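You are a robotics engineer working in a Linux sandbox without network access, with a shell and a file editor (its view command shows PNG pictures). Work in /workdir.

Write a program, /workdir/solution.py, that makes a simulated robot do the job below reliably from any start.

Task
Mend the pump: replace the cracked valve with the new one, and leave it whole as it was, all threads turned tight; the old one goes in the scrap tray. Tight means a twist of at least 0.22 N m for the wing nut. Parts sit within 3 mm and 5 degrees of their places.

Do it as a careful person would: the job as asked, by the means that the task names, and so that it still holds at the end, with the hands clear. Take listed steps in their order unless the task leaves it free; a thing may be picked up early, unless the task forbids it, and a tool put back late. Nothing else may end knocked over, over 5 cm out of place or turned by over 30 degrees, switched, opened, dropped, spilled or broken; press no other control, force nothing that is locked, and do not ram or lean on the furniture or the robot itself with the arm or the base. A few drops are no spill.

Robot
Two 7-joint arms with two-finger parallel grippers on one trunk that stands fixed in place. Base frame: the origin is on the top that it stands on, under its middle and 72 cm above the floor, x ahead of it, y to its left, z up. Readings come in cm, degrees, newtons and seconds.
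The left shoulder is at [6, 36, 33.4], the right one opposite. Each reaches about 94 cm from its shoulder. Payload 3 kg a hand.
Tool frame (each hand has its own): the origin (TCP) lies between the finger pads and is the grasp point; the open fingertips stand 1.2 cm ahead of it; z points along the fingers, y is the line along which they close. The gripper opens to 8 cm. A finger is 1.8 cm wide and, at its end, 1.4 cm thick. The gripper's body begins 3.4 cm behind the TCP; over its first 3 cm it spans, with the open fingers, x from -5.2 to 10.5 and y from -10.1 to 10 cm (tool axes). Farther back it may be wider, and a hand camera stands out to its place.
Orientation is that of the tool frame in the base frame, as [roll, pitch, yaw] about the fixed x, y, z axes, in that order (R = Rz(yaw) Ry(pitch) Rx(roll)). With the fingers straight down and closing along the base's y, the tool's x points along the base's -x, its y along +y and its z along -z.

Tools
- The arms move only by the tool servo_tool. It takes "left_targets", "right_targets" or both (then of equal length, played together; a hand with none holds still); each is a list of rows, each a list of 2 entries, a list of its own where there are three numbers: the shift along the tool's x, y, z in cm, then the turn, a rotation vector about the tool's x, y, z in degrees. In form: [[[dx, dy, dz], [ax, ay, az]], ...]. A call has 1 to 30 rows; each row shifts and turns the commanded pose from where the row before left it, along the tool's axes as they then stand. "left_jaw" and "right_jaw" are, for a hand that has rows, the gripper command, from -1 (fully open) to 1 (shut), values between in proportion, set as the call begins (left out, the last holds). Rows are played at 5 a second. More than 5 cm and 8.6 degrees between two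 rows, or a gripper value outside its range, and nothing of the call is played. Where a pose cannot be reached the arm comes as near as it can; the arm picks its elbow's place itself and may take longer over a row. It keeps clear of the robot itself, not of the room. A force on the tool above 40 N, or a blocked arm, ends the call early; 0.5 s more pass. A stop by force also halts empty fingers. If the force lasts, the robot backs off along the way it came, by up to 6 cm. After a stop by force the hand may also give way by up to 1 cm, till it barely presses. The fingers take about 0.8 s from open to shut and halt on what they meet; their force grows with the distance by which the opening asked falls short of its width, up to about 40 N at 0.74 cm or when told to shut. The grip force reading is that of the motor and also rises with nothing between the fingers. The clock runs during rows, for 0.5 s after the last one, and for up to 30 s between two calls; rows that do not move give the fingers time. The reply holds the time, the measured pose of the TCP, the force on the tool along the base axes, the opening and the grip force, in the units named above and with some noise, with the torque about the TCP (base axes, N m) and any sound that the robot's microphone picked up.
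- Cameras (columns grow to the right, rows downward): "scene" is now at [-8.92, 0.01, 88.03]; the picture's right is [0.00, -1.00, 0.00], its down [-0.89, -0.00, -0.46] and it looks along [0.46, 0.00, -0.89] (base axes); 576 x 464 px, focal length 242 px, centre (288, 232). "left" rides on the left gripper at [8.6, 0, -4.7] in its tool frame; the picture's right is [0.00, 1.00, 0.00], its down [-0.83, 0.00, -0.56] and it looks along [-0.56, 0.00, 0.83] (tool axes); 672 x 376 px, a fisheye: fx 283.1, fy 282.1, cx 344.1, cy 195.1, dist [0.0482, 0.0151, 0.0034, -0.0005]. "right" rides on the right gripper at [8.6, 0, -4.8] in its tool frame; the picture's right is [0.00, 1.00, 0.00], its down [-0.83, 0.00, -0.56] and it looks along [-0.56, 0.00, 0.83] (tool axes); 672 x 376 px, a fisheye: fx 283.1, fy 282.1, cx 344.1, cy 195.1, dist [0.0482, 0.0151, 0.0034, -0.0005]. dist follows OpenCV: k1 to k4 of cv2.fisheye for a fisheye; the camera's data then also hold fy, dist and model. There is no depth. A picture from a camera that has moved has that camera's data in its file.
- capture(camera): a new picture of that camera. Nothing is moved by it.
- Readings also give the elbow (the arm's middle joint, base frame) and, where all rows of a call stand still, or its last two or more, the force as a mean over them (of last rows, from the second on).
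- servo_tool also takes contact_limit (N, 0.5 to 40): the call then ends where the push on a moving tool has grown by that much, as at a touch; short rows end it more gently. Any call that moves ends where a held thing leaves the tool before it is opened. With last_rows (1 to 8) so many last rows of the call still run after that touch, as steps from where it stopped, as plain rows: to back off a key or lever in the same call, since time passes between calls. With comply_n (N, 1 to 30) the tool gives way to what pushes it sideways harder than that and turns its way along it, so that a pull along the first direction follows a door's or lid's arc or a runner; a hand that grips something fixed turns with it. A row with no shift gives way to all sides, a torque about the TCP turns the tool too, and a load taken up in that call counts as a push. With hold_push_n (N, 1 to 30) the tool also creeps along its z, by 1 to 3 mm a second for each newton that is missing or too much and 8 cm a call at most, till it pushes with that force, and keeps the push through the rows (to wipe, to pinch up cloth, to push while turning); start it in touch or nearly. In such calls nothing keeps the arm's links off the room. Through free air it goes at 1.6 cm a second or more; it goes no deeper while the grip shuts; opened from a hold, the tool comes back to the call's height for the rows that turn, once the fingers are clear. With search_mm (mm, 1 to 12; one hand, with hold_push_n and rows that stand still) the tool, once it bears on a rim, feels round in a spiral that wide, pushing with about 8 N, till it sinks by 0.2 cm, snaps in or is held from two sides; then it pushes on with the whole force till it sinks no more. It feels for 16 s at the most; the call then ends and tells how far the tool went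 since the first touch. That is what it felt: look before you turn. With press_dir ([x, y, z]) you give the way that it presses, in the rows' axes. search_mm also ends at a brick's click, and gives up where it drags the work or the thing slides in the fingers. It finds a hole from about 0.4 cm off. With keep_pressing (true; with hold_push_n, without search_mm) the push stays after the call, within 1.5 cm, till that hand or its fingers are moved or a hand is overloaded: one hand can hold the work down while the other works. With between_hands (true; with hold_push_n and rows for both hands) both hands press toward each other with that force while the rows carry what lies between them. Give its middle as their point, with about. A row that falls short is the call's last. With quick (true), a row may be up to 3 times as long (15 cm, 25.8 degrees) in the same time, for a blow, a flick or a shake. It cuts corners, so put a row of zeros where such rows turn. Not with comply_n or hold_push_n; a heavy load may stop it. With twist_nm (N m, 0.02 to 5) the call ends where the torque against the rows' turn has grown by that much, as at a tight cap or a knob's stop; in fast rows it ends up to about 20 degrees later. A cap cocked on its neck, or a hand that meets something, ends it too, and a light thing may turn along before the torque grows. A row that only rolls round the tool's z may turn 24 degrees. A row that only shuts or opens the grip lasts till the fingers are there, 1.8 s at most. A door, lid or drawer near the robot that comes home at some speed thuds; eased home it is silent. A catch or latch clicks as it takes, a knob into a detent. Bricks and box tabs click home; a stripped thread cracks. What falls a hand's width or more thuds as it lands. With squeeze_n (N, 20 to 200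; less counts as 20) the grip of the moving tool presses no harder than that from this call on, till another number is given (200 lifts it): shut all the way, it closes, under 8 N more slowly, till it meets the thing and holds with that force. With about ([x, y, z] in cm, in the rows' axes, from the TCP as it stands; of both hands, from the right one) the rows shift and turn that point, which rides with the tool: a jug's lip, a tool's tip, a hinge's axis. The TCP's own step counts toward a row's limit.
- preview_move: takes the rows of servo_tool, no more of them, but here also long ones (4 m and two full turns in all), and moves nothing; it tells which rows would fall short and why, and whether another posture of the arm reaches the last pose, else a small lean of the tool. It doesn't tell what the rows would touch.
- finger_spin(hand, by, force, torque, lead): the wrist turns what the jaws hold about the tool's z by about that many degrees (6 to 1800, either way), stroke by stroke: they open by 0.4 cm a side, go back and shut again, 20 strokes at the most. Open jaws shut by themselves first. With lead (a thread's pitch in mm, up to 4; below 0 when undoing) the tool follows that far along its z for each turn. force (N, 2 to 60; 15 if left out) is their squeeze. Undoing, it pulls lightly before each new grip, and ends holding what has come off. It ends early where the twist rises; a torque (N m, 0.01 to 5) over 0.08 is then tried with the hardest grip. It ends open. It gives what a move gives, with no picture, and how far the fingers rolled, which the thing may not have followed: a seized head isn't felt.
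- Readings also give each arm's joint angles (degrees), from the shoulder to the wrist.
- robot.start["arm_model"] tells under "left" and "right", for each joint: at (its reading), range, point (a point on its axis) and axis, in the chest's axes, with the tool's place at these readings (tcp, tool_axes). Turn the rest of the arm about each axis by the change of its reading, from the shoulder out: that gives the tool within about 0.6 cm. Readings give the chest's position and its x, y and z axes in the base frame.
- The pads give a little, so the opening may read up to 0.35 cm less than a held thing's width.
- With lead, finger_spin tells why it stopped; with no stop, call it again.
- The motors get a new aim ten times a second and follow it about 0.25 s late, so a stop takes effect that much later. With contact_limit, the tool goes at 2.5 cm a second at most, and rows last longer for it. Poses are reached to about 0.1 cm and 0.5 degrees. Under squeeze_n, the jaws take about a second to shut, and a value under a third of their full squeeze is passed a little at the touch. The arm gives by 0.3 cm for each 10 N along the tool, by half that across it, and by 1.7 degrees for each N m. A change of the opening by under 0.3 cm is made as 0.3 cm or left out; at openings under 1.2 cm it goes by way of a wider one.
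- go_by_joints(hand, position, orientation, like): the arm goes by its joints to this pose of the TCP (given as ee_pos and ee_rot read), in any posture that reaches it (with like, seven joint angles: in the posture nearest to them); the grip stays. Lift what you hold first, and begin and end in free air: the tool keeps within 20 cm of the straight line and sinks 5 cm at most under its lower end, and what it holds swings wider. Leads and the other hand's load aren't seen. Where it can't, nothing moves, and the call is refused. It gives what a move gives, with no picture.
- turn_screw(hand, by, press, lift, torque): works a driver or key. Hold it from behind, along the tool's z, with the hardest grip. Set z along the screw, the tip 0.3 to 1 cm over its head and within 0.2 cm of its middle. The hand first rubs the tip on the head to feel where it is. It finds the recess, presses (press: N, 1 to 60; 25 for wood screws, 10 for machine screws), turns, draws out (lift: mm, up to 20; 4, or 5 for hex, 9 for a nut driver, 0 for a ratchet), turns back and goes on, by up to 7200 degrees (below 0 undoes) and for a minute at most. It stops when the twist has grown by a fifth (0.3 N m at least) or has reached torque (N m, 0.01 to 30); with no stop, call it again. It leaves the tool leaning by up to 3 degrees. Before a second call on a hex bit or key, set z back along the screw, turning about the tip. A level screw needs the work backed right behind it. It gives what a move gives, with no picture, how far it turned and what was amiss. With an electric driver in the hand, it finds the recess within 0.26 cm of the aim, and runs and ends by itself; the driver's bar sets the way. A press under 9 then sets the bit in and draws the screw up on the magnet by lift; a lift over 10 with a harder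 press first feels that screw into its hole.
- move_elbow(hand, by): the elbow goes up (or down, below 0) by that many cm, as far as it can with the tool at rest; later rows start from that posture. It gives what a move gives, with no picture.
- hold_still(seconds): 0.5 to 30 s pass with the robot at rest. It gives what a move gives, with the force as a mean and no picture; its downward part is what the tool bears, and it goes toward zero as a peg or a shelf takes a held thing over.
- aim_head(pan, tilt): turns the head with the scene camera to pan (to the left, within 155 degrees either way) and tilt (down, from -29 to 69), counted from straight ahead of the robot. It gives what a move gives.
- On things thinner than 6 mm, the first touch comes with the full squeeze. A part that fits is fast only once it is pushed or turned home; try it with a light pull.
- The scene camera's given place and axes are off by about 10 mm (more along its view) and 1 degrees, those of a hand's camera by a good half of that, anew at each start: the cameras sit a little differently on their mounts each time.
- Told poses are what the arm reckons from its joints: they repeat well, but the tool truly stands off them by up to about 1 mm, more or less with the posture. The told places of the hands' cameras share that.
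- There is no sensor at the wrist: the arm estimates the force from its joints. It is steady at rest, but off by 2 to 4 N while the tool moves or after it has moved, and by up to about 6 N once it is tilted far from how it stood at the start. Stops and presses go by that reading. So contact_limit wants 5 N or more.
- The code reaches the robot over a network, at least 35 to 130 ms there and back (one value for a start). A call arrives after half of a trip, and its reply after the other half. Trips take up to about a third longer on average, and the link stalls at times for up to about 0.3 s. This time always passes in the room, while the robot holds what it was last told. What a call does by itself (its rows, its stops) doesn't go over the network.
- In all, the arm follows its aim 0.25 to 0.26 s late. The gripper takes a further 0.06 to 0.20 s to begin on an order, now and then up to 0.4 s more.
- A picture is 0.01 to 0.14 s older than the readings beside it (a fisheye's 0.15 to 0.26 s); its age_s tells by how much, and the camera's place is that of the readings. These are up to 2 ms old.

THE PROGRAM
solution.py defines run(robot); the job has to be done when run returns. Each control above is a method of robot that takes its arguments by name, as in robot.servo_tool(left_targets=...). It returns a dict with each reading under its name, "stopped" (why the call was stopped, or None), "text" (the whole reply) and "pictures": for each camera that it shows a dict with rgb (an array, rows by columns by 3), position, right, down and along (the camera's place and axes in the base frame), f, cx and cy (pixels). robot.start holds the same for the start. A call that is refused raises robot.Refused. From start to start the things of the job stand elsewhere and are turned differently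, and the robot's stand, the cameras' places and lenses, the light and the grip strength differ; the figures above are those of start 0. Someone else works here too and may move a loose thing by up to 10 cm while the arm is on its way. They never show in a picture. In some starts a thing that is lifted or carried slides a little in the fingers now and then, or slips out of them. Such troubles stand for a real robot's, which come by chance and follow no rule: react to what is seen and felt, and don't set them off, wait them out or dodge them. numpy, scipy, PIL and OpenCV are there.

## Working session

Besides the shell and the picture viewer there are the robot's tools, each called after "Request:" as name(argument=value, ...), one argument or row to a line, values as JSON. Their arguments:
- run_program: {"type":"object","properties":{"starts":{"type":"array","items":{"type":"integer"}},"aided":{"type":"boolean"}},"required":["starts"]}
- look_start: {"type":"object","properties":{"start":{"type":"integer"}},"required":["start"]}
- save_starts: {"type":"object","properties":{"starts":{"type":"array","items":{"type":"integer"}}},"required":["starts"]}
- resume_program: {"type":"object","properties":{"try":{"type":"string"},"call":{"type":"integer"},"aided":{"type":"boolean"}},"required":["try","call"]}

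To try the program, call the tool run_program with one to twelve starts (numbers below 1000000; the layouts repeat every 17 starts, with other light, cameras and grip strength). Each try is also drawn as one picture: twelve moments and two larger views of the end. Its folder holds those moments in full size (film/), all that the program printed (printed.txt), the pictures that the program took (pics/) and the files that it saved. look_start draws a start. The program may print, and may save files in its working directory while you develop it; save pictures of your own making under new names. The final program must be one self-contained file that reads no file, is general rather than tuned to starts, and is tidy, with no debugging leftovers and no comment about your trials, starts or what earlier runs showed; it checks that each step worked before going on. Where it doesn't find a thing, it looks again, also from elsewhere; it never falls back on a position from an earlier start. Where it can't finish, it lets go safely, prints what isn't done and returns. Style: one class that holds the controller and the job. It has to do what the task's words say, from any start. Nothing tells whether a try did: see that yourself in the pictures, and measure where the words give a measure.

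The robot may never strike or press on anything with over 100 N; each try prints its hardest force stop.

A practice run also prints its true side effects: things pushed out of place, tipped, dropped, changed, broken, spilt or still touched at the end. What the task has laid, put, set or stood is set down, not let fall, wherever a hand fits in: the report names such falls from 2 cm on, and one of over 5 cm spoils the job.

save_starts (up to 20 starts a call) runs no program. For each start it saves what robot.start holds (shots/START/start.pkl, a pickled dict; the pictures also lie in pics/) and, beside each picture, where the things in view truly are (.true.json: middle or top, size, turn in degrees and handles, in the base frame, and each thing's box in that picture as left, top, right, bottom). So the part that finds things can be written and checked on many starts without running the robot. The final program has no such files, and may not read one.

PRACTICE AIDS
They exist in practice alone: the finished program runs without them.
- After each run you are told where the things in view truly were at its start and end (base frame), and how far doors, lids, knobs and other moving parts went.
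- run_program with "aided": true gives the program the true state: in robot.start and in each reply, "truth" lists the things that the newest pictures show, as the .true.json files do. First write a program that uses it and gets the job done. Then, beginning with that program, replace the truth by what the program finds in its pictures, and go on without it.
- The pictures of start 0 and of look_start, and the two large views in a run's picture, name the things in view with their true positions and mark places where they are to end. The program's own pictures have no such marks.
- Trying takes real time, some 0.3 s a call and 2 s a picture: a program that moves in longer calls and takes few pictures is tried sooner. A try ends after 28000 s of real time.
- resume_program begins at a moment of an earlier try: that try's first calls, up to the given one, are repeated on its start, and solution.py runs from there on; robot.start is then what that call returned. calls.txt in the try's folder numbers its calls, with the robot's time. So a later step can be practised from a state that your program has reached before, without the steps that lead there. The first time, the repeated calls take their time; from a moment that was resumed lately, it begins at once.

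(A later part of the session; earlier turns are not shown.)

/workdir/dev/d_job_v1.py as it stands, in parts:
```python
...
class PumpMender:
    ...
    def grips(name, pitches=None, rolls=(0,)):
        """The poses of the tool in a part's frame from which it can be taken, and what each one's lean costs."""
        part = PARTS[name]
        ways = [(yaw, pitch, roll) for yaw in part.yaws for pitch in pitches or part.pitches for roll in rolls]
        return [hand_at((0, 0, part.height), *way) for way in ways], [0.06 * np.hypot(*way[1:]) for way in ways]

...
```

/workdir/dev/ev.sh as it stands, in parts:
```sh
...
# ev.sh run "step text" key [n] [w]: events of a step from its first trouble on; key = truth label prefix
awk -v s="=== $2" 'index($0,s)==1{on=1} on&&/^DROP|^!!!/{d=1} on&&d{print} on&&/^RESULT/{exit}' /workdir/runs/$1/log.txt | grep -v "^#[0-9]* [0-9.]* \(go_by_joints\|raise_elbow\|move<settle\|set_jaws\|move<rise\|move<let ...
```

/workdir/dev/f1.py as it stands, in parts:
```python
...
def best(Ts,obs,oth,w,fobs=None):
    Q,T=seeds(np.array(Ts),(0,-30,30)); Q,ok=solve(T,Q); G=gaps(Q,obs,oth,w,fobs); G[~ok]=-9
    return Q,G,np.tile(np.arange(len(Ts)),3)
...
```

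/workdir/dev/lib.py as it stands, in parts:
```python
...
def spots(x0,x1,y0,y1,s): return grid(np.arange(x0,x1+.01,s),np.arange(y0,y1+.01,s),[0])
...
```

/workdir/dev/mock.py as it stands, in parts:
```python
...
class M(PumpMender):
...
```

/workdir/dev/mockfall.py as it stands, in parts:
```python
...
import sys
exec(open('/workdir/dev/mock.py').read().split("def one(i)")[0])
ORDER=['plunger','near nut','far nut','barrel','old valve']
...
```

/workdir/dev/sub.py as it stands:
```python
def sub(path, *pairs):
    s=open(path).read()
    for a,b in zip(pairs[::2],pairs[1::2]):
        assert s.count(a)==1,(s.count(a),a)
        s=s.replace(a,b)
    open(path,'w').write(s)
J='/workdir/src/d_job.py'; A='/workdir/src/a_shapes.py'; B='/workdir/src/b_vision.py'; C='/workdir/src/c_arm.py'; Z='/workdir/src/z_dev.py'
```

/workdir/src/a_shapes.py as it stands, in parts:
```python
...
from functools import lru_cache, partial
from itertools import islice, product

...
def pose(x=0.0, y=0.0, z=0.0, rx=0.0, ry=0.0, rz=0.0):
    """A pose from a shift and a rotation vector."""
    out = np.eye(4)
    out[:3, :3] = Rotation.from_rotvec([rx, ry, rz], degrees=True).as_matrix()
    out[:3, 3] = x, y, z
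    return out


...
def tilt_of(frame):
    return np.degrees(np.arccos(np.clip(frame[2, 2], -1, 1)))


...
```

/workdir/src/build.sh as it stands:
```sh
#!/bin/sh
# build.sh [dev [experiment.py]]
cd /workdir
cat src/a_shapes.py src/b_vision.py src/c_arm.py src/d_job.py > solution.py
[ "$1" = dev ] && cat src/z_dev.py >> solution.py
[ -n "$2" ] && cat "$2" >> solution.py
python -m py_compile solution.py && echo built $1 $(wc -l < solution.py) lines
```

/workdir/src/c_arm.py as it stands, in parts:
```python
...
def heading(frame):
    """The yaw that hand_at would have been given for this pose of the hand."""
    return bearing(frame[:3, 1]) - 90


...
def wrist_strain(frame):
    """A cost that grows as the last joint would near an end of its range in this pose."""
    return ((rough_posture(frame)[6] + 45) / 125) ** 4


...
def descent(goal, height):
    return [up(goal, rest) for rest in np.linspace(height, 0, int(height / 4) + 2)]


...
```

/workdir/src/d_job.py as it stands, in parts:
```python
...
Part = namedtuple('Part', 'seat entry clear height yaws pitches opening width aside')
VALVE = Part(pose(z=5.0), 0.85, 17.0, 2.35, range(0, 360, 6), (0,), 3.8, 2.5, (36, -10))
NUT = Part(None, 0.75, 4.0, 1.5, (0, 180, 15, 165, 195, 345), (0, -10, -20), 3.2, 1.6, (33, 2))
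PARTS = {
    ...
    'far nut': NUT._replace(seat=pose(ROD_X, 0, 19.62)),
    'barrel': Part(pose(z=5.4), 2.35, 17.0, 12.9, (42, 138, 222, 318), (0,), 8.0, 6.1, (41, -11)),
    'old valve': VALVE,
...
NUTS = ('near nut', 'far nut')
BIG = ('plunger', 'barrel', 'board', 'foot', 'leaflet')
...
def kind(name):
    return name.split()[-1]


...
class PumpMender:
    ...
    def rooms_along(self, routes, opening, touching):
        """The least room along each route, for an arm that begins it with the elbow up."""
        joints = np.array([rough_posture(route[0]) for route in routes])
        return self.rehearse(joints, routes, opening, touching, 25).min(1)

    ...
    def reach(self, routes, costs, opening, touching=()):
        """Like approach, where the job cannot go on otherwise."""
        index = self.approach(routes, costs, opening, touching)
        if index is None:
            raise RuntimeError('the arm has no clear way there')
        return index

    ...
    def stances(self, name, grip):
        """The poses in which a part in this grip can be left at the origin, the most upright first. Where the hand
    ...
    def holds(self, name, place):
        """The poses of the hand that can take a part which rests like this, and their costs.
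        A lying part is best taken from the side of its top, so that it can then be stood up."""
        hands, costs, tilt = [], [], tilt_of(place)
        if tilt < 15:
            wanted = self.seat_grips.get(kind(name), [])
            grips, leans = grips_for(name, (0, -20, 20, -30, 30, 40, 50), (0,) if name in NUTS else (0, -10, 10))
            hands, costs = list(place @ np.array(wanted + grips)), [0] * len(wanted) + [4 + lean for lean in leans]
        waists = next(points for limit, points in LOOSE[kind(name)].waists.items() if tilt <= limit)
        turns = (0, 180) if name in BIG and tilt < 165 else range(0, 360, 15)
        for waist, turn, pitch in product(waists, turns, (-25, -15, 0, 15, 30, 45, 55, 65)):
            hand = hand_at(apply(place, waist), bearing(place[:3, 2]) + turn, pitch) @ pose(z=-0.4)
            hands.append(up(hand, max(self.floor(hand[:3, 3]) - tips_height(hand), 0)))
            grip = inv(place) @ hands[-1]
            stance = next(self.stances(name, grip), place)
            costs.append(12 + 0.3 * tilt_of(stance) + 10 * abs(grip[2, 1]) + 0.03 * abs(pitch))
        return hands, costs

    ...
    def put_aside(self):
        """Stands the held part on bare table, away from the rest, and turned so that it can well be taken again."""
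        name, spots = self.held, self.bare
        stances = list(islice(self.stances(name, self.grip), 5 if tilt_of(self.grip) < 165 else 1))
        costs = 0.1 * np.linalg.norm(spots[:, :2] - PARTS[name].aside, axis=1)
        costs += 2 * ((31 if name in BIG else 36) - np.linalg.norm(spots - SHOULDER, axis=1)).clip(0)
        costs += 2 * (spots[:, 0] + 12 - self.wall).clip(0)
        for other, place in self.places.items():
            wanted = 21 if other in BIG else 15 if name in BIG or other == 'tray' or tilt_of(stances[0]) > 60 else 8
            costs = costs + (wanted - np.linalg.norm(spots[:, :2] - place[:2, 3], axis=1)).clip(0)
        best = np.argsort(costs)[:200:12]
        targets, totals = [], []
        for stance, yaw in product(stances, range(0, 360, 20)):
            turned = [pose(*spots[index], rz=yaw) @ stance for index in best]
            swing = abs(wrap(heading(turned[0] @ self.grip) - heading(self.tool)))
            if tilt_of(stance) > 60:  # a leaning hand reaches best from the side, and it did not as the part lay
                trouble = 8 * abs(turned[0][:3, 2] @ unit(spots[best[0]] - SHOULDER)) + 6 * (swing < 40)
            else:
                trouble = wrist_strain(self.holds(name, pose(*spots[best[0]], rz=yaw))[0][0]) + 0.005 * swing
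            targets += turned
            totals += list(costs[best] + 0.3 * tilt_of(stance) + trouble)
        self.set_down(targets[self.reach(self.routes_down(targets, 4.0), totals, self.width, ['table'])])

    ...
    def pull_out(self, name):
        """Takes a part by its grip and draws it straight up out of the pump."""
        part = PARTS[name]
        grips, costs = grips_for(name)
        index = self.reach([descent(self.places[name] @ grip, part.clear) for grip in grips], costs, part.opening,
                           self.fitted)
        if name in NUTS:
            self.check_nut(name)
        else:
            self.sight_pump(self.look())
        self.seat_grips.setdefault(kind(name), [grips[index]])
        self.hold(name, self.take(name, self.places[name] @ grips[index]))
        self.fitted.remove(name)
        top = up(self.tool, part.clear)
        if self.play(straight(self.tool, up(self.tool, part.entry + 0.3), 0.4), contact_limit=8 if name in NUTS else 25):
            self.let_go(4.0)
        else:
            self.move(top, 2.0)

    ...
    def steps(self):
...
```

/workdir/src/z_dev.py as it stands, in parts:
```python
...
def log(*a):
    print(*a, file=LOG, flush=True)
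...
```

```bash
cd /workdir; export OMP_NUM_THREADS=1; python - <<'E'
exec(open('dev/sub.py').read())
sub(J,
"wanted = 21 if other in BIG else 15 if name in BIG or other == 'tray' or tilt_of(stances[0]) > 60 else 8",
"wanted = 21 if other in BIG or name == 'plunger' else 8 if other in NUTS and tilt_of(stances[0]) < 60 else 14",
"8.0, 6.1, (41, -11))","8.0, 6.1, (41, -9))","3.2, 1.6, (33, 2))","3.2, 1.6, (34, 2))")
E
time python dev/mock.py $(seq 0 16) | sed "s/reposes/rp/; s/'//g; s/high [^[]*//" | cut -c1-250; grep -n "'new valve'\|'scrap'" /dev/null
```

```text
0 ok 498 worst 0.9 rp 24 qmax3 22 asides 5 none [] [42,-30, 37,-1, 38,7, 42,-9, 47,-44] cpu 25
1 ok 424 worst 0.1 rp 10 qmax3 23 asides 4 none [] [42,-30, 34,2, 37,-6, 44,-0] cpu 22
2 ok 456 worst 0.7 rp 15 qmax3 25 asides 5 none [insert] [42,-30, 34,2, 39,-5, 34,-11, 43,8] cpu 25
3 ok 426 worst 0.6 rp 10 qmax3 24 asides 4 none [] [42,-30, 34,2, 41,-3, 36,-9] cpu 21
4 ok 460 worst 0.4 rp 20 qmax3 20 asides 4 none [] [42,-30, 34,2, 36,-6, 44,-9] cpu 22
5 ok 433 worst 0.5 rp 11 qmax3 24 asides 4 none [] [42,-30, 34,2, 42,-2, 40,-9] cpu 20
6 ok 439 worst -0.2 rp 14 qmax3 24 asides 4 none [] [42,-30, 34,2, 41,-3, 36,-9] cpu 21
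7 ok 451 worst 0.9 rp 13 qmax3 24 asides 5 none [insert] [42,-30, 36,1, 38,9, 42,-9, 32,9] cpu 25
8 ok 463 worst 0.7 rp 18 qmax3 25 asides 5 none [insert] [42,-30, 34,2, 34,-6, 43,-9, 33,10] cpu 23
9 ok 441 worst 0.5 rp 13 qmax3 25 asides 4 none [] [42,-30, 36,2, 32,-5, 42,-9] cpu 20
10 ok 470 worst 0.7 rp 18 qmax3 25 asides 5 none [insert] [42,-30, 34,2, 34,-7, 43,-9, 33,10] cpu 27
11 ok 428 worst 0.9 rp 10 qmax3 25 asides 4 none [] [42,-30, 34,2, 36,-6, 45,-9] cpu 22
12 ok 427 worst 0.9 rp 8 qmax3 22 asides 4 none [] [42,-30, 34,-2, 41,2, 42,-9] cpu 23
13 ok 480 worst 0.6 rp 20 qmax3 24 asides 5 none [] [42,-30, 34,2, 42,2, 42,-9, 24,-0] cpu 28
14 FAIL the new valve does not stay where it is put []
   insert     new valve NONE best room -1.2
   put_aside  new valve [33.03337963 10.00026912  2.35      ] yaw 40->40 lean [-1.37941312e-10 -3.93567542e-10] room 0.4 q [ 60.  25.   0. 130.  -0.  25.  20.] t 299 cpu 1.0
15 ok 426 worst 0.9 rp 10 qmax3 24 asides 4 none [] [42,-30, 34,2, 42,2, 42,-9] cpu 23
16 FAIL the new valve does not stay where it is put []
   insert     new valve NONE best room -2.8
   put_aside  new valve [24.03145864 -3.01116361  2.35      ] yaw 110->110 lean [ 4.07779571e-10 -3.58721385e-10] room 3.2 q [ 61.  10.   0. 159.  -0.  11. -49.] t 260 cpu 1.0
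real	3m42.821s
user	6m37.673s
sys	0m8.661s
```

```bash
cd /workdir; export OMP_NUM_THREADS=1; python - <<'E'
exec(open('dev/sub.py').read())
sub(J,
"""            wanted = 21 if other in BIG or name == 'plunger' else 8 if other in NUTS and tilt_of(stances[0]) < 60 else 14
""","""            wanted = 8 if other in NUTS and tilt_of(stances[0]) < 60 else 14
            wanted = 21 if name == 'plunger' or other in BIG and kind(name) != 'valve' else wanted
""",
"""                trouble = wrist_strain(self.holds(name, pose(*spots[best[0]], rz=yaw))[0][0]) + 0.005 * swing
""","""                again = [[pose(*spots[index], rz=yaw) @ self.seat_grips[kind(name)][0]] for index in best]
                cramped = (1.5 - self.rooms_along(again, self.width, ['table'])).clip(0, 3)
                trouble = 5 * cramped + wrist_strain(again[0][0]) + 0.005 * swing
""",
"3.8, 2.5, (36, -10))","3.8, 2.5, (28, -5))")
E
time python dev/mock.py $(seq 0 16) | sed "s/reposes/rp/; s/'//g; s/high [^[]*//" | cut -c1-250
```

```text
0 ok 482 worst 0.5 rp 19 qmax3 21 asides 5 none [] [42,-30, 37,-1, 32,-9, 42,-9, 26,-3] cpu 32
1 ok 424 worst 0.1 rp 10 qmax3 23 asides 4 none [] [42,-30, 34,2, 37,-6, 44,-0] cpu 24
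2 FAIL the new valve does not stay where it is put []
   insert     new valve NONE best room -2.8
   put_aside  new valve [26.01645675  4.02904217  2.35      ] yaw 190->190 lean [-7.20402191e-11  8.00209130e-10] room 2.2 q [  63.   16.    1.  147.   -1.   17. -126.] t 255 cpu 1.1
3 ok 426 worst 0.6 rp 10 qmax3 24 asides 4 none [] [42,-30, 34,2, 41,-3, 36,-9] cpu 23
4 ok 460 worst 0.4 rp 20 qmax3 20 asides 4 none [] [42,-30, 34,2, 36,-6, 44,-9] cpu 23
5 ok 433 worst 0.5 rp 11 qmax3 24 asides 4 none [] [42,-30, 34,2, 42,-2, 40,-9] cpu 22
6 ok 439 worst -0.2 rp 14 qmax3 24 asides 4 none [] [42,-30, 34,2, 41,-3, 36,-9] cpu 22
7 ok 448 worst 0.9 rp 12 qmax3 25 asides 5 none [insert] [42,-30, 36,1, 38,9, 42,-9, 28,4] cpu 26
8 ok 462 worst 0.7 rp 18 qmax3 25 asides 5 none [insert] [42,-30, 34,2, 34,-6, 43,-9, 24,-3] cpu 24
9 ok 441 worst 0.5 rp 13 qmax3 25 asides 4 none [] [42,-30, 36,2, 32,-5, 42,-9] cpu 21
10 ok 474 worst 0.7 rp 19 qmax3 25 asides 5 none [insert] [42,-30, 34,2, 34,-7, 43,-9, 26,-1] cpu 26
11 ok 428 worst 0.9 rp 10 qmax3 25 asides 4 none [] [42,-30, 34,2, 36,-6, 45,-9] cpu 22
12 ok 427 worst 0.9 rp 8 qmax3 22 asides 4 none [] [42,-30, 34,-2, 41,2, 42,-9] cpu 23
13 ok 478 worst 0.7 rp 19 qmax3 24 asides 5 none [] [42,-30, 34,2, 42,2, 42,-9, 27,6] cpu 30
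14 ok 532 worst 0.3 rp 26 qmax3 26 asides 6 none [pick, pick, insert] [42,-30, 34,2, 42,2, 42,-9, 27,6] cpu 39
15 ok 426 worst 0.9 rp 10 qmax3 24 asides 4 none [] [42,-30, 34,2, 42,2, 42,-9] cpu 22
16 ok 451 worst 0.7 rp 14 qmax3 25 asides 5 none [insert] [42,-30, 34,2, 34,10, 42,-9, 27,6] cpu 26
real	3m58.967s
user	7m5.882s
sys	0m8.748s
```

```bash
cd /workdir; export OMP_NUM_THREADS=1; python dev/mock.py 2 -v | grep -A7 "old valve" | tail -9 | sed 's/e-[0-9]*//g; s/\(\.[0-9]\)[0-9]*/\1/g' | cut -c1-150
```

```text
   scrap      old valve [  4.5 -19.8   3.8] yaw 70->70 lean [-0. 45.] room 0.7 q [ 80.  -9.   6. 169.  13.  65.   5.] t 183 cpu 0.9
   pick       None      [19.5 -6.9  2.4] yaw 120->120 lean [-0.  0.] room 1.1 q [ 75.  -1. -10. 170.  -1.  11. -54.] t 193 cpu 1.9
   insert     new valve NONE best room -1.2
   put_aside  new valve [26.   4.   2.3] yaw 166->166 lean [-0. -0.] room 2.2 q [  63.   16.    0.  147.    0.   17. -103.] t 206 cpu 1.4
   pick       None      [26.   4.   2.4] yaw 190->190 lean [-0.  0.] room 2.3 q [  63.   13.    0.  147.   -0.   20. -126.] t 214 cpu 1.6
   insert     new valve NONE best room -2.8
   put_aside  new valve [26.   4.   2.3] yaw 190->190 lean [0. 0.] room 2.2 q [  63.   16.    0.  147.   -0.   17. -126.] t 219 cpu 1.0
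   pick       None      [26.   4.   2.4] yaw 190->190 lean [-0.  0.] room 2.3 q [  63.   13.    0.  147.   -0.   20. -126.] t 226 cpu 1.6
```

```bash
cd /workdir; export OMP_NUM_THREADS=1; python - <<'E'
exec(open('dev/sub.py').read())
sub(J,
"""        index = self.reach([descent(self.places[name] @ grip, part.clear) for grip in grips], costs, part.opening,
                           self.fitted)
""","""        routes = [descent(self.places[name] @ grip, part.clear) for grip in grips]
        index = self.reach(routes, costs, part.opening, self.fitted)
        roomy = (self.rooms_along(routes, part.opening, self.fitted) > 0.6) & np.equal(costs, 0)
        self.seat_grips.setdefault(kind(name), [grips[index], *compress(grips, roomy)])
""",
"""        self.seat_grips.setdefault(kind(name), [grips[index]])
""","",
"[4 + lean for lean in leans]","[7 + lean for lean in leans]")
sub(A,"import islice, product","import compress, islice, product")
E
cat > /tmp/t.py <<'E'
__name__='x'
exec(open('/workdir/dev/mock.py').read())
for i in (2,16):
    m=M(i)
    for w,f in m.steps()[:7]: f()
    print(i,{k:[round(heading(m.places['foot']@g))%360 for g in v] for k,v in m.seat_grips.items()})
    import re
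    print(re.sub(r'(\.\d)\d*(e-\d+)?',r'\1','\n'.join(m.log[-5:])))
E
python /tmp/t.py | cut -c1-200
```

```text
2 {'nut': [90, 270], 'plunger': [90, 90, 270], 'barrel': [132, 132, 228, 48], 'valve': [132, 126, 132, 228, 234, 48, 54]}
   put_aside  barrel    [ 33.5 -11.1  12.9] yaw 122->122 lean [ 0. -0.] room 3.4 q [ 63. -13. -23. 161. -10.  32. -73.] t 162 cpu 1.0
   pull_out   None      [12.  15.   7.3] yaw 132->132 lean [-0.  0.] room 0.9 q [ 84.   1.  -1. 132.   0.  48. -49.] t 170 cpu 0.4
   scrap      old valve [  4.5 -19.8   3.8] yaw 70->70 lean [-0. 45.] room 0.7 q [ 80.  -9.   6. 169.  13.  65.   5.] t 183 cpu 1.0
   pick       None      [19.5 -6.9  2.4] yaw 192->192 lean [0. 0.] room 0.9 q [  86.   -1.  -21.  170.   -2.   11. -126.] t 195 cpu 2.0
   insert     new valve [12.  15.   7.3] yaw 228->228 lean [ 0. -0.] room 0.9 q [  83.    1.    0.  132.    0.   48. -145.] t 209 cpu 0.8
16 {'nut': [90, 270], 'plunger': [90, 90, 270], 'barrel': [132, 132, 228, 48], 'valve': [132, 126, 132, 228, 234, 48, 54]}
   put_aside  barrel    [41.5 -9.1 12.9] yaw 122->122 lean [ 0. -0.] room 4.0 q [ 37.  -1.   0. 147.   0.  33. -85.] t 164 cpu 0.8
   pull_out   None      [12.  15.   7.3] yaw 132->132 lean [-0.  0.] room 0.9 q [ 59.   1.  25. 132.  -0.  48. -48.] t 173 cpu 0.5
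   scrap      old valve [  4.5 -19.8   3.8] yaw 70->70 lean [-0. 45.] room 0.7 q [ 81.  -9.   4. 169.  12.  65.   5.] t 191 cpu 1.0
   pick       None      [16.7 -3.5  2.4] yaw 165->165 lean [0. 0.] room 3.1 q [ 83.   2. -11. 166.   1.  12. -94.] t 202 cpu 2.2
   insert     new valve [12.  15.   7.3] yaw 228->228 lean [ 0. -0.] room 0.9 q [  86.    1.   -2.  132.    0.   48. -145.] t 210 cpu 0.7
```

```bash
cd /workdir; export OMP_NUM_THREADS=1; time python dev/mock.py $(seq 0 16) | sed "s/reposes/rp/; s/'//g; s/high [^[]*//" | cut -c1-250; src/build.sh dev
```

```text
0 ok 482 worst 0.7 rp 19 qmax3 21 asides 5 none [] [42,-30, 37,-1, 32,-9, 42,-9, 26,-3] cpu 30
1 ok 424 worst 0.7 rp 10 qmax3 23 asides 4 none [] [42,-30, 34,2, 37,-6, 44,-0] cpu 23
2 ok 438 worst 0.7 rp 12 qmax3 25 asides 4 none [] [42,-30, 34,2, 39,-5, 34,-11] cpu 24
3 ok 426 worst 0.6 rp 10 qmax3 24 asides 4 none [] [42,-30, 34,2, 41,-3, 36,-9] cpu 22
4 ok 460 worst 0.4 rp 20 qmax3 20 asides 4 none [] [42,-30, 34,2, 36,-6, 44,-9] cpu 23
5 ok 419 worst 0.5 rp 7 qmax3 24 asides 4 none [] [42,-30, 34,2, 42,-2, 40,-9] cpu 22
6 ok 444 worst 0.6 rp 15 qmax3 24 asides 4 none [] [42,-30, 34,2, 41,-3, 36,-9] cpu 21
7 ok 429 worst 0.4 rp 11 qmax3 24 asides 4 none [] [42,-30, 36,1, 38,9, 42,-9] cpu 21
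8 ok 462 worst 0.7 rp 18 qmax3 25 asides 5 none [insert] [42,-30, 34,2, 34,-6, 43,-9, 24,-3] cpu 24
9 ok 441 worst 0.5 rp 13 qmax3 25 asides 4 none [] [42,-30, 36,2, 32,-5, 42,-9] cpu 21
10 ok 450 worst 0.7 rp 16 qmax3 25 asides 4 none [] [42,-30, 34,2, 34,-7, 43,-9] cpu 22
11 ok 428 worst 0.8 rp 10 qmax3 25 asides 4 none [] [42,-30, 34,2, 36,-6, 45,-9] cpu 22
12 ok 427 worst 0.8 rp 8 qmax3 22 asides 4 none [] [42,-30, 34,-2, 41,2, 42,-9] cpu 23
13 ok 478 worst 0.7 rp 19 qmax3 24 asides 5 none [] [42,-30, 34,2, 42,2, 42,-9, 27,6] cpu 29
14 ok 536 worst 0.3 rp 27 qmax3 26 asides 6 none [pick, pick, insert] [42,-30, 34,2, 42,2, 42,-9, 27,6] cpu 38
15 ok 426 worst 0.9 rp 10 qmax3 24 asides 4 none [] [42,-30, 34,2, 42,2, 42,-9] cpu 22
16 ok 438 worst 0.7 rp 14 qmax3 25 asides 4 none [] [42,-30, 34,2, 34,10, 42,-9] cpu 22
built dev 1588 lines
real	3m43.337s
user	6m43.407s
sys	0m7.866s
```

Request:
run_program(
  starts=[144,145,146,147,148,149,150,151,152,153,154,155],
  aided=true,
)

```text
start 144: the program ran to its end; ended at 685 s after 475 calls; force stops 0; side effects: none; picture: runs/025_start144/film.png
truly, at the start (base frame, cm): new valve middle [17.4, -10.6, 1.1], turned -123.0 degrees; pump barrel middle [8.9, 15.0, 12.6], turned -90.0 degrees; pump plunger middle [12.0, 15.0, 17.9], turned -90.0 degrees; wing nut middle [12.0, 21.4, 20.1], turned -90.0 degrees; wing nut middle [12.0, 8.6, 20.1], turned -90.0 degrees; scrap top [4.0, -21.0, 0.4], turned 0.0 degrees; leaflet middle [36.1, 48.4, 13.3], turned -93.0 degrees
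truly, at the end (base frame, cm): new valve middle [12.0, 15.0, 6.1], turned -91.0 degrees; pump barrel middle [8.8, 14.9, 12.7], turned -91.0 degrees; pump plunger middle [11.9, 14.8, 18.0], turned -90.0 degrees; wing nut middle [12.0, 21.4, 20.1], turned 132.0 degrees; wing nut middle [12.0, 8.6, 20.1], turned 77.0 degrees; cracked valve middle [3.9, -21.1, 1.5], turned -153.0 degrees; scrap top [4.0, -21.0, 0.4], turned 0.0 degrees
Trying to put in the new valve: the fingers missed the new valve
The pump is mended.

start 145: the program ran to its end; ended at 1059 s after 651 calls; force stops 0; side effects: none; picture: runs/025_start145/film.png
truly, at the start (base frame, cm): new valve middle [22.7, 7.4, 1.1], turned -102.0 degrees; pump barrel middle [8.9, 15.0, 12.6], turned -90.0 degrees; pump plunger middle [12.0, 15.0, 17.9], turned -90.0 degrees; wing nut middle [12.0, 21.4, 20.1], turned -90.0 degrees; wing nut middle [12.0, 8.6, 20.1], turned -90.0 degrees; scrap top [4.0, -21.0, 0.4], turned 0.0 degrees; leaflet middle [30.5, 47.0, 13.3], turned -102.0 degrees
truly, at the end (base frame, cm): new valve middle [12.0, 14.9, 6.1], turned -91.0 degrees; pump barrel middle [8.9, 14.9, 12.7], turned -91.0 degrees; pump plunger middle [12.0, 14.9, 18.0], turned -90.0 degrees; wing nut middle [12.0, 21.4, 20.1], turned 128.0 degrees; wing nut middle [12.0, 8.6, 20.1], turned 103.0 degrees; cracked valve middle [6.3, -19.4, 1.5], turned -161.0 degrees; scrap top [4.0, -21.0, 0.4], turned 0.0 degrees
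Trying to take out the near nut: the near nut slipped out of the fingers
Trying to put in the near nut: the near nut slipped out of the fingers
Trying to put in the plunger: the plunger slipped out of the fingers
The pump is mended.

start 146: the program ran to its end; ended at 1067 s after 498 calls; force stops 3, the hardest at 45 N; side effects: none; picture: runs/025_start146/film.png
truly, at the start (base frame, cm): new valve middle [16.0, -5.0, 1.1], turned 63.0 degrees; pump barrel middle [8.9, 15.0, 12.6], turned -90.0 degrees; pump plunger middle [12.0, 15.0, 17.9], turned -90.0 degrees; wing nut middle [12.0, 21.4, 20.1], turned -90.0 degrees; wing nut middle [12.0, 8.6, 20.1], turned -90.0 degrees; scrap top [4.0, -21.0, 0.4], turned 0.0 degrees; leaflet middle [36.2, 51.4, 13.3], turned -78.0 degrees
truly, at the end (base frame, cm): new valve middle [11.9, 15.0, 6.1], turned -90.0 degrees; pump barrel middle [44.5, -11.5, 6.0], turned 47.0 degrees; pump plunger middle [42.0, -30.0, 8.1], turned -100.0 degrees; wing nut middle [36.0, 10.0, 1.2], turned 80.0 degrees; wing nut middle [33.9, 2.0, 1.2], turned 100.0 degrees; cracked valve middle [2.6, -19.8, 1.5], turned -76.0 degrees; scrap top [4.0, -21.0, 0.4], turned 0.0 degrees
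Trying to take out the near nut: the near nut slipped out of the fingers
Trying to scrap the old valve: the old valve slipped out of the fingers
Trying to put in the new valve: the hand did not get where it should (stopped in row 1 (right hand): the force on the tool passed its limit at 45 N (the readings are from after the stop); the commanded pose is now the measured one)
Trying to put in the barrel: the hand did not get where it should (stopped in row 2 (right hand): the force on the tool passed its limit at 40 N (the readings are from after the stop); the commanded pose is now the measured one)
Trying to put in the barrel: the hand did not get where it should (stopped in row 12 (right hand): the force on the tool passed its limit at 40 N (the readings are from after the stop); the commanded pose is now the measured one)
Trying to put in the barrel: cannot find the barrel
Trying to put in the barrel: cannot find the barrel
Trying to put in the barrel: cannot find the barrel
Not done: put in the barrel, put in the far nut, run the far nut down, put in the near nut, run the near nut down, tighten the near nut, tighten the far nut, tighten the near nut, put in the plunger, clear the hand

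start 147: the program ran to its end; ended at 635 s after 444 calls; force stops 0; side effects: none; picture: runs/025_start147/film.png
truly, at the start (base frame, cm): new valve middle [17.6, -2.7, 1.1], turned -81.0 degrees; pump barrel middle [13.9, 15.0, 12.6], turned -90.0 degrees; pump plunger middle [17.0, 15.0, 17.9], turned -90.0 degrees; wing nut middle [17.0, 21.4, 20.1], turned -90.0 degrees; wing nut middle [17.0, 8.6, 20.1], turned -90.0 degrees; scrap top [9.0, -21.0, 0.4], turned 0.0 degrees; leaflet middle [36.2, 50.6, 13.3], turned -75.0 degrees
truly, at the end (base frame, cm): new valve middle [17.0, 15.0, 6.1], turned -91.0 degrees; pump barrel middle [13.9, 14.9, 12.7], turned -90.0 degrees; pump plunger middle [17.1, 15.0, 18.0], turned -89.0 degrees; wing nut middle [17.0, 21.4, 20.1], turned 140.0 degrees; wing nut middle [17.0, 8.6, 20.1], turned -108.0 degrees; cracked valve middle [8.8, -21.3, 1.5], turned -130.0 degrees; scrap top [9.0, -21.0, 0.4], turned 0.0 degrees
The pump is mended.

start 148: the program ran to its end; ended at 832 s after 539 calls; force stops 0; side effects: none; picture: runs/025_start148/film.png
truly, at the start (base frame, cm): new valve middle [30.5, 11.8, 1.1], turned 18.0 degrees; pump barrel middle [13.9, 20.0, 12.6], turned -90.0 degrees; pump plunger middle [17.0, 20.0, 17.9], turned -90.0 degrees; wing nut middle [17.0, 26.4, 20.1], turned -90.0 degrees; wing nut middle [17.0, 13.6, 20.1], turned -90.0 degrees; scrap top [9.0, -16.0, 0.4], turned 0.0 degrees; leaflet middle [42.8, 40.4, 13.3], turned -76.0 degrees
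truly, at the end (base frame, cm): new valve middle [17.1, 20.0, 6.1], turned -90.0 degrees; pump barrel middle [13.9, 19.9, 12.7], turned -90.0 degrees; pump plunger middle [17.0, 19.9, 18.0], turned 90.0 degrees; wing nut middle [17.0, 26.4, 20.1], turned 163.0 degrees; wing nut middle [17.0, 13.6, 20.1], turned 123.0 degrees; cracked valve middle [8.6, -14.9, 1.5], turned -142.0 degrees; scrap top [9.0, -16.0, 0.4], turned 0.0 degrees
Trying to take out the plunger: the plunger slipped out of the fingers
Trying to take out the plunger: the plunger slipped out of the fingers
Trying to take out the plunger: the plunger slipped out of the fingers
Trying to put in the new valve: the new valve slipped out of the fingers
The pump is mended.

start 149: the program ran to its end; ended at 650 s after 442 calls; force stops 0; side effects: none; picture: runs/025_start149/film.png
truly, at the start (base frame, cm): new valve middle [9.6, 2.0, 1.1], turned -163.0 degrees; pump barrel middle [13.9, 20.0, 12.6], turned -90.0 degrees; pump plunger middle [17.0, 20.0, 17.9], turned -90.0 degrees; wing nut middle [17.0, 26.4, 20.1], turned -90.0 degrees; wing nut middle [17.0, 13.6, 20.1], turned -90.0 degrees; scrap top [9.0, -16.0, 0.4], turned 0.0 degrees
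truly, at the end (base frame, cm): new valve middle [17.0, 20.0, 6.1], turned -91.0 degrees; pump barrel middle [13.8, 20.0, 12.7], turned -90.0 degrees; pump plunger middle [16.9, 20.0, 18.0], turned -90.0 degrees; wing nut middle [17.0, 26.4, 20.1], turned 155.0 degrees; wing nut middle [17.0, 13.6, 20.1], turned -101.0 degrees; cracked valve middle [8.7, -16.6, 1.5], turned -142.0 degrees; scrap top [9.0, -16.0, 0.4], turned 0.0 degrees
The pump is mended.

start 150: the program ran to its end; ended at 768 s after 510 calls; force stops 0; side effects: none; picture: runs/025_start150/film.png
truly, at the start (base frame, cm): new valve middle [0.3, 22.4, 1.1], turned -159.0 degrees; pump barrel middle [8.9, 15.0, 12.6], turned -90.0 degrees; pump plunger middle [12.0, 15.0, 17.9], turned -90.0 degrees; wing nut middle [12.0, 21.4, 20.1], turned -90.0 degrees; wing nut middle [12.0, 8.6, 20.1], turned -90.0 degrees; scrap top [17.1, -4.4, 0.4], turned -5.0 degrees; leaflet middle [33.8, 37.0, 13.3], turned -74.0 degrees
truly, at the end (base frame, cm): new valve middle [12.0, 15.1, 6.1], turned -91.0 degrees; pump barrel middle [9.0, 15.1, 12.7], turned -90.0 degrees; pump plunger middle [12.1, 15.1, 18.0], turned -92.0 degrees; wing nut middle [12.0, 21.4, 20.1], turned 130.0 degrees; wing nut middle [12.0, 8.6, 20.1], turned 72.0 degrees; cracked valve middle [17.1, -4.3, 1.5], turned -82.0 degrees; scrap top [17.1, -4.4, 0.4], turned -5.0 degrees
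The pump is mended.

start 151: the program ran to its end; ended at 1105 s after 866 calls; force stops 0; side effects: none; picture: runs/025_start151/film.png
truly, at the start (base frame, cm): new valve middle [20.2, -2.4, 1.1], turned -176.0 degrees; pump barrel middle [13.9, 20.0, 12.6], turned -90.0 degrees; pump plunger middle [17.0, 20.0, 17.9], turned -90.0 degrees; wing nut middle [17.0, 26.4, 20.1], turned -90.0 degrees; wing nut middle [17.0, 13.6, 20.1], turned -90.0 degrees; scrap top [9.0, -16.0, 0.4], turned 0.0 degrees; leaflet middle [43.9, 37.1, 13.3], turned -71.0 degrees
truly, at the end (base frame, cm): new valve middle [17.0, 20.1, 6.1], turned -91.0 degrees; pump barrel middle [13.9, 20.0, 12.7], turned -91.0 degrees; pump plunger middle [42.2, -30.1, 8.1], turned -101.0 degrees; wing nut middle [17.0, 26.4, 20.1], turned 117.0 degrees; wing nut middle [17.0, 13.6, 20.1], turned -75.0 degrees; cracked valve middle [9.3, -15.6, 1.5], turned -142.0 degrees; scrap top [9.0, -16.0, 0.4], turned 0.0 degrees; leaflet middle [43.9, 37.1, 13.3], turned -71.0 degrees
Trying to run the far nut down: the far nut is not down on the yoke
Trying to tighten the far nut: the far nut does not get tight
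Trying to tighten the far nut: the far nut does not get tight
Trying to tighten the far nut: the far nut does not get tight
Trying to tighten the far nut: the far nut does not get tight
Trying to tighten the far nut: the far nut does not get tight
Not done: tighten the far nut, tighten the near nut, put in the plunger, clear the hand

start 152: the program ran to its end; ended at 673 s after 463 calls; force stops 0; side effects: none; picture: runs/025_start152/film.png
truly, at the start (base frame, cm): new valve middle [16.7, -3.5, 1.1], turned -153.0 degrees; pump barrel middle [8.9, 15.0, 12.6], turned -90.0 degrees; pump plunger middle [12.0, 15.0, 17.9], turned -90.0 degrees; wing nut middle [12.0, 21.4, 20.1], turned -90.0 degrees; wing nut middle [12.0, 8.6, 20.1], turned -90.0 degrees; scrap top [4.0, -21.0, 0.4], turned 0.0 degrees; leaflet middle [32.0, 42.5, 13.3], turned -89.0 degrees
truly, at the end (base frame, cm): new valve middle [12.0, 15.0, 6.1], turned -90.0 degrees; pump barrel middle [8.9, 14.9, 12.7], turned -90.0 degrees; pump plunger middle [11.9, 14.9, 18.0], turned -91.0 degrees; wing nut middle [12.0, 21.4, 20.1], turned 125.0 degrees; wing nut middle [12.0, 8.6, 20.1], turned 74.0 degrees; cracked valve middle [3.1, -20.0, 1.5], turned -147.0 degrees; scrap top [4.0, -21.0, 0.4], turned 0.0 degrees
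Trying to take out the plunger: the plunger slipped out of the fingers
The pump is mended.

start 153: the program ran to its end; ended at 670 s after 444 calls; force stops 0; side effects: none; picture: runs/025_start153/film.png
truly, at the start (base frame, cm): new valve middle [11.8, -11.1, 1.1], turned -87.0 degrees; pump barrel middle [13.9, 10.0, 12.6], turned -90.0 degrees; pump plunger middle [17.0, 10.0, 17.9], turned -90.0 degrees; wing nut middle [17.0, 16.4, 20.1], turned -90.0 degrees; wing nut middle [17.0, 3.6, 20.1], turned -90.0 degrees; scrap top [21.5, -23.0, 0.4], turned -92.0 degrees; leaflet middle [47.8, 32.5, 13.3], turned -83.0 degrees
truly, at the end (base frame, cm): pump barrel middle [14.0, 10.0, 12.7], turned -90.0 degrees; pump plunger middle [17.1, 10.0, 18.0], turned -91.0 degrees; wing nut middle [17.0, 16.4, 20.1], turned -144.0 degrees; wing nut middle [17.0, 3.6, 20.1], turned 79.0 degrees; cracked valve middle [22.0, -23.9, 1.5], turned 145.0 degrees; scrap top [21.5, -23.0, 0.4], turned -92.0 degrees
The pump is mended.

start 154: the program ran to its end; ended at 657 s after 453 calls; force stops 0; side effects: none; picture: runs/025_start154/film.png
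truly, at the start (base frame, cm): new valve middle [17.4, -2.5, 1.1], turned 149.0 degrees; pump barrel middle [8.9, 15.0, 12.6], turned -90.0 degrees; pump plunger middle [12.0, 15.0, 17.9], turned -90.0 degrees; wing nut middle [12.0, 21.4, 20.1], turned -90.0 degrees; wing nut middle [12.0, 8.6, 20.1], turned -90.0 degrees; scrap top [4.0, -21.0, 0.4], turned 0.0 degrees; leaflet middle [35.8, 34.5, 13.3], turned -77.0 degrees
truly, at the end (base frame, cm): new valve middle [12.1, 15.0, 6.1], turned -91.0 degrees; pump barrel middle [9.0, 15.1, 12.7], turned -91.0 degrees; pump plunger middle [12.0, 15.0, 18.0], turned -90.0 degrees; wing nut middle [12.0, 21.4, 20.1], turned 141.0 degrees; wing nut middle [12.0, 8.6, 20.1], turned 73.0 degrees; cracked valve middle [2.4, -19.9, 1.5], turned -91.0 degrees; scrap top [4.0, -21.0, 0.4], turned 0.0 degrees
The pump is mended.

start 155: the program ran to its end; ended at 485 s after 198 calls; force stops 0; side effects: none; picture: runs/025_start155/film.png
truly, at the start (base frame, cm): new valve middle [19.5, -6.9, 1.1], turned -126.0 degrees; pump barrel middle [8.9, 15.0, 12.6], turned -90.0 degrees; pump plunger middle [12.0, 15.0, 17.9], turned -90.0 degrees; wing nut middle [12.0, 21.4, 20.1], turned -90.0 degrees; wing nut middle [12.0, 8.6, 20.1], turned -90.0 degrees; scrap top [4.0, -21.0, 0.4], turned 0.0 degrees; leaflet middle [31.5, 41.5, 13.3], turned -75.0 degrees
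truly, at the end (base frame, cm): new valve middle [19.5, -6.9, 1.1], turned -126.0 degrees; pump barrel middle [8.9, 15.0, 12.6], turned -90.0 degrees; pump plunger middle [58.5, -13.9, 3.1], turned -78.0 degrees; wing nut middle [12.0, 21.4, 20.1], turned -90.0 degrees; wing nut middle [12.0, 8.6, 20.1], turned -90.0 degrees; scrap top [4.0, -21.0, 0.4], turned 0.0 degrees; leaflet middle [31.5, 41.5, 13.3], turned -75.0 degrees
Trying to take out the plunger: the plunger slipped out of the fingers
Trying to take out the plunger: cannot find the plunger
Trying to take out the plunger: cannot find the plunger
Trying to take out the plunger: cannot find the plunger
Trying to take out the plunger: cannot find the plunger
Not done: take out the plunger, take out the near nut, take out the far nut, take out the barrel, scrap the old valve, put in the new valve, put in the barrel, put in the far nut, run the far nut down, put in the near nut, run the near nut down, tighten the near nut, tighten the far nut, tighten the near nut, put in the plunger, clear the hand
```

```bash
cd /workdir; grep -n "^===\|^!!!" runs/025_start151/log.txt | cut -c1-110 | tail -22 | head -12; awk '/=== put in the far nut/{on=1} /=== put in the near nut/{on=0} on' runs/025_start151/log.txt | grep -v "locate\|pump \[\|hold_still\|load exp\|go_by" | sed -e 's/ new\[[^ ]*//; s/ barrel\[[^ ]*//; s/ plunger\[[^ ]*//; s/ cra\[.*//; s/, /,/g; s/  */ /g; s/ g[0-9.]* q\[[^]]*\]//; s/.right_jaw.: /jaw/; s/.contact_limit.: /lim/; s/ r\[[^]]*\]//' | cut -c1-150 | tail -52
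```

```text
102:=== take out the far nut (snap_84) t=129.6 cpu=14
151:=== take out the barrel (snap_123) t=197.9 cpu=18
174:=== scrap the old valve (snap_144) t=229.3 cpu=23
203:=== put in the new valve (snap_169) t=265.9 cpu=27
270:=== put in the barrel (snap_225) t=336.0 cpu=38
303:=== put in the far nut (snap_250) t=367.6 cpu=41
355:=== run the far nut down (snap_284) t=414.1 cpu=51
374:!!!  RuntimeError('the far nut is not down on the yoke') ['run_down:1371']
376:=== run the far nut down (snap_298) t=431.5 cpu=52
399:=== put in the near nut (snap_315) t=488.3 cpu=54
444:=== run the near nut down (snap_349) t=526.9 cpu=57
466:=== tighten the near nut (snap_365) t=580.6 cpu=58
#264 387.7 take<pick<bring 1 {jaw1.0} p[42.38,-9.8,1.54] F[0.3,-0.8,0.4] Tz0.03 w1.52 
#265 388.7 move<rise<pick 2 p[42.35,-9.85,4.53] F[0.6,-0.5,0.1] Tz-0.12 w1.52 
#267 393.9 approach<approach<insert 18 p[17.08,26.42,25.15] F[0.8,-0.2,-1.5] Tz0.04 w1.5 
 reach [16.91 26.35 21.16] yaw 165 lean [ 0.1 -0. ] room 1.0 of 144 cpu 1.0
 view_270 right nut[17.2,26.4,24.4]/165/0 nut[33.7,1.3,1.2]/-108/0
 load moved in hand by [-0.82 0.02 1.28 0.76 -7.71 -1.87]
#271 396.9 move<settle<lower 2 p[17.58,26.22,25.11] F[0.4,-0.1,-0.9] Tz-0.08 w1.5 
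#272 397.6 move<lower<insert 1 p[17.59,26.12,24.36] F[0.0,-0.6,-1.2] Tz-0.08 w1.5 
 view_274 right nut[17.7,26.1,23.7]/163/8 nut[33.7,1.3,1.2]/-108/0
 load moved in hand by [ 0.03 0.03 -0.52 -1.24 8.31 1.31]
#275 400.4 move<settle<lower 2 p[17.48,26.27,23.22] F[-0.4,-0.2,-0.8] Tz-0.07 w1.5 
#276 401.2 move<settle<lower 1 p[17.53,26.17,23.2] F[0.1,-1.1,-1.8] Tz-0.12 w1.5 
#277 403.0 lower<insert<bring 6 {lim7} p[17.55,26.16,22.4] F[1.4,-1.1,-0.9] Tz-0.03 w1.5 STOP stopped in row 6 (right hand): the force on the tool cha
#278 409.7 lower<insert<bring 1 {'hold_push_n': 8,'search_mm': 3,'press_dir': [0.006981260297961552,0.010471528926253536,0.9999208014070907]} p[17.0,2
 view_280 right nut[17.0,26.4,20.8]/164/0 nut[33.7,1.3,1.2]/-108/0
 load moved in hand by [ 0. 0. -0.08 0.03 0.85 -0.06]
#281 412.0 set_jaws<let_go<lower 1 {jaw0.18} p[17.0,26.36,21.5] F[-0.1,0.2,-1.3] Tz0.01 w3.3 
#282 413.0 move<let_go<lower 2 p[16.99,26.34,25.51] F[1.3,0.5,-1.3] Tz0.0 w3.3 
 view_284 right nut[17.0,26.4,20.8]/164/0 nut[33.7,1.3,1.2]/-108/0
 seat far nut [ 0.02 0.08 -0.01 -0.07 -0.01 74.45]
=== run the far nut down (snap_284) t=414.1 cpu=51
#286 418.3 approach<approach<reach 12 {jaw0.2} p[17.28,26.22,25.64] F[0.6,0.6,-1.1] Tz0.09 w3.3 
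 reach [14.95 24.55 21.74] yaw 169 lean [ -0. -20.] room 0.9 of 216 cpu 0.8
 view_289 right nut[17.0,26.4,20.8]/164/0 nut[33.7,1.3,1.2]/-108/0
 seat far nut [ 0.03 0.13 -0. -0.01 -0.01 74.79]
#290 421.3 set_jaws<dip<run_down 1 {jaw1.0} p[17.27,26.18,25.69] F[0.6,0.4,-1.0] Tz0.09 w0.0 
#291 422.3 move<settle<dip 2 p[16.39,23.76,25.77] F[1.4,0.1,-1.4] Tz0.15 w0.0 
#292 424.5 move<dip<run_down 5 {lim10} p[16.38,23.68,21.64] F[0.7,0.6,-2.6] Tz0.1 w0.0 
#293 426.9 crank<run_down<go 30 {lim10} p[14.96,26.07,21.68] F[1.0,1.2,-1.6] Tz0.14 w0.0 STOP stopped in row 5 (right hand): the force on the tool cha
#294 428.1 leave_nut<run_down<go 3 p[14.94,26.08,25.82] F[-0.3,1.1,-1.7] Tz0.16 w0.0 
#295 429.3 set_jaws<leave_nut<run_down 1 {jaw0.2} p[14.93,26.06,25.79] F[-0.6,1.1,-2.3] Tz0.19 w3.2 
 view_297 right nut[17.0,26.4,20.8]/112/0 nut[33.7,1.3,1.2]/-108/0
 seat far nut [ 0.04 0.11 -0.02 0.01 0.02 24.01]
!!! RuntimeError('the far nut is not down on the yoke') ['run_down:1371']
#298 431.5 back_off<<module><_run_code 1 p[14.94,26.06,25.79] F[-0.5,1.3,-2.1] Tz0.19 w3.2 
=== run the far nut down (snap_298) t=431.5 cpu=52
#300 433.9 approach<approach<reach 4 {jaw0.2} p[17.24,26.22,25.65] F[1.3,2.2,-1.1] Tz0.16 w3.2 
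 reach [14.96 24.5 21.74] yaw 169 lean [ 0. -20.] room 1.0 of 216 cpu 0.9
 view_303 right nut[17.0,26.4,20.8]/112/0 nut[33.7,1.3,1.2]/-108/0
 seat far nut [ 0.05 0.1 -0.01 0. 0. 24.04]
#304 436.7 set_jaws<dip<run_down 1 {jaw1.0} p[17.24,26.22,25.66] F[0.3,2.1,-0.6] Tz0.08 w0.0 
#305 437.8 move<settle<dip 2 p[14.85,25.08,25.71] F[-0.1,1.1,-2.1] Tz0.03 w0.0 
#306 440.0 move<dip<run_down 4 {lim10} p[14.75,25.05,21.68] F[-0.4,1.4,-0.8] Tz0.16 w0.0 
#307 450.7 crank<run_down<go 30 {lim10} p[19.58,27.64,21.7] F[2.1,2.9,-2.4] Tz0.16 w0.0 
#308 461.4 crank<run_down<go 30 {lim10} p[14.82,24.89,21.76] F[2.2,-0.2,-3.0] Tz0.13 w0.0 
#309 472.1 crank<run_down<go 30 {lim10} p[19.61,27.75,21.7] F[-0.6,3.9,-3.0] Tz0.12 w0.0 
#310 482.8 crank<run_down<go 30 {lim10} p[14.84,24.76,21.77] F[0.7,-0.2,-1.2] Tz0.08 w0.0 
#311 484.8 crank<run_down<go 4 {lim10} p[15.3,28.1,21.73] F[1.0,0.6,-1.6] Tz0.05 w0.0 
#312 486.0 leave_nut<run_down<go 3 p[15.31,28.05,25.77] F[0.4,0.6,-1.9] Tz-0.01 w0.0 
#313 487.2 set_jaws<leave_nut<run_down 1 {jaw0.2} p[15.32,28.05,25.77] F[0.4,0.7,-1.7] Tz-0.02 w3.2 
 view_315 right nut[17.0,26.4,20.1]/117/0 nut[33.7,1.3,1.2]/-108/0
 seat far nut [-0.01 0.06 -0.74 0.06 0. 28.43]
```

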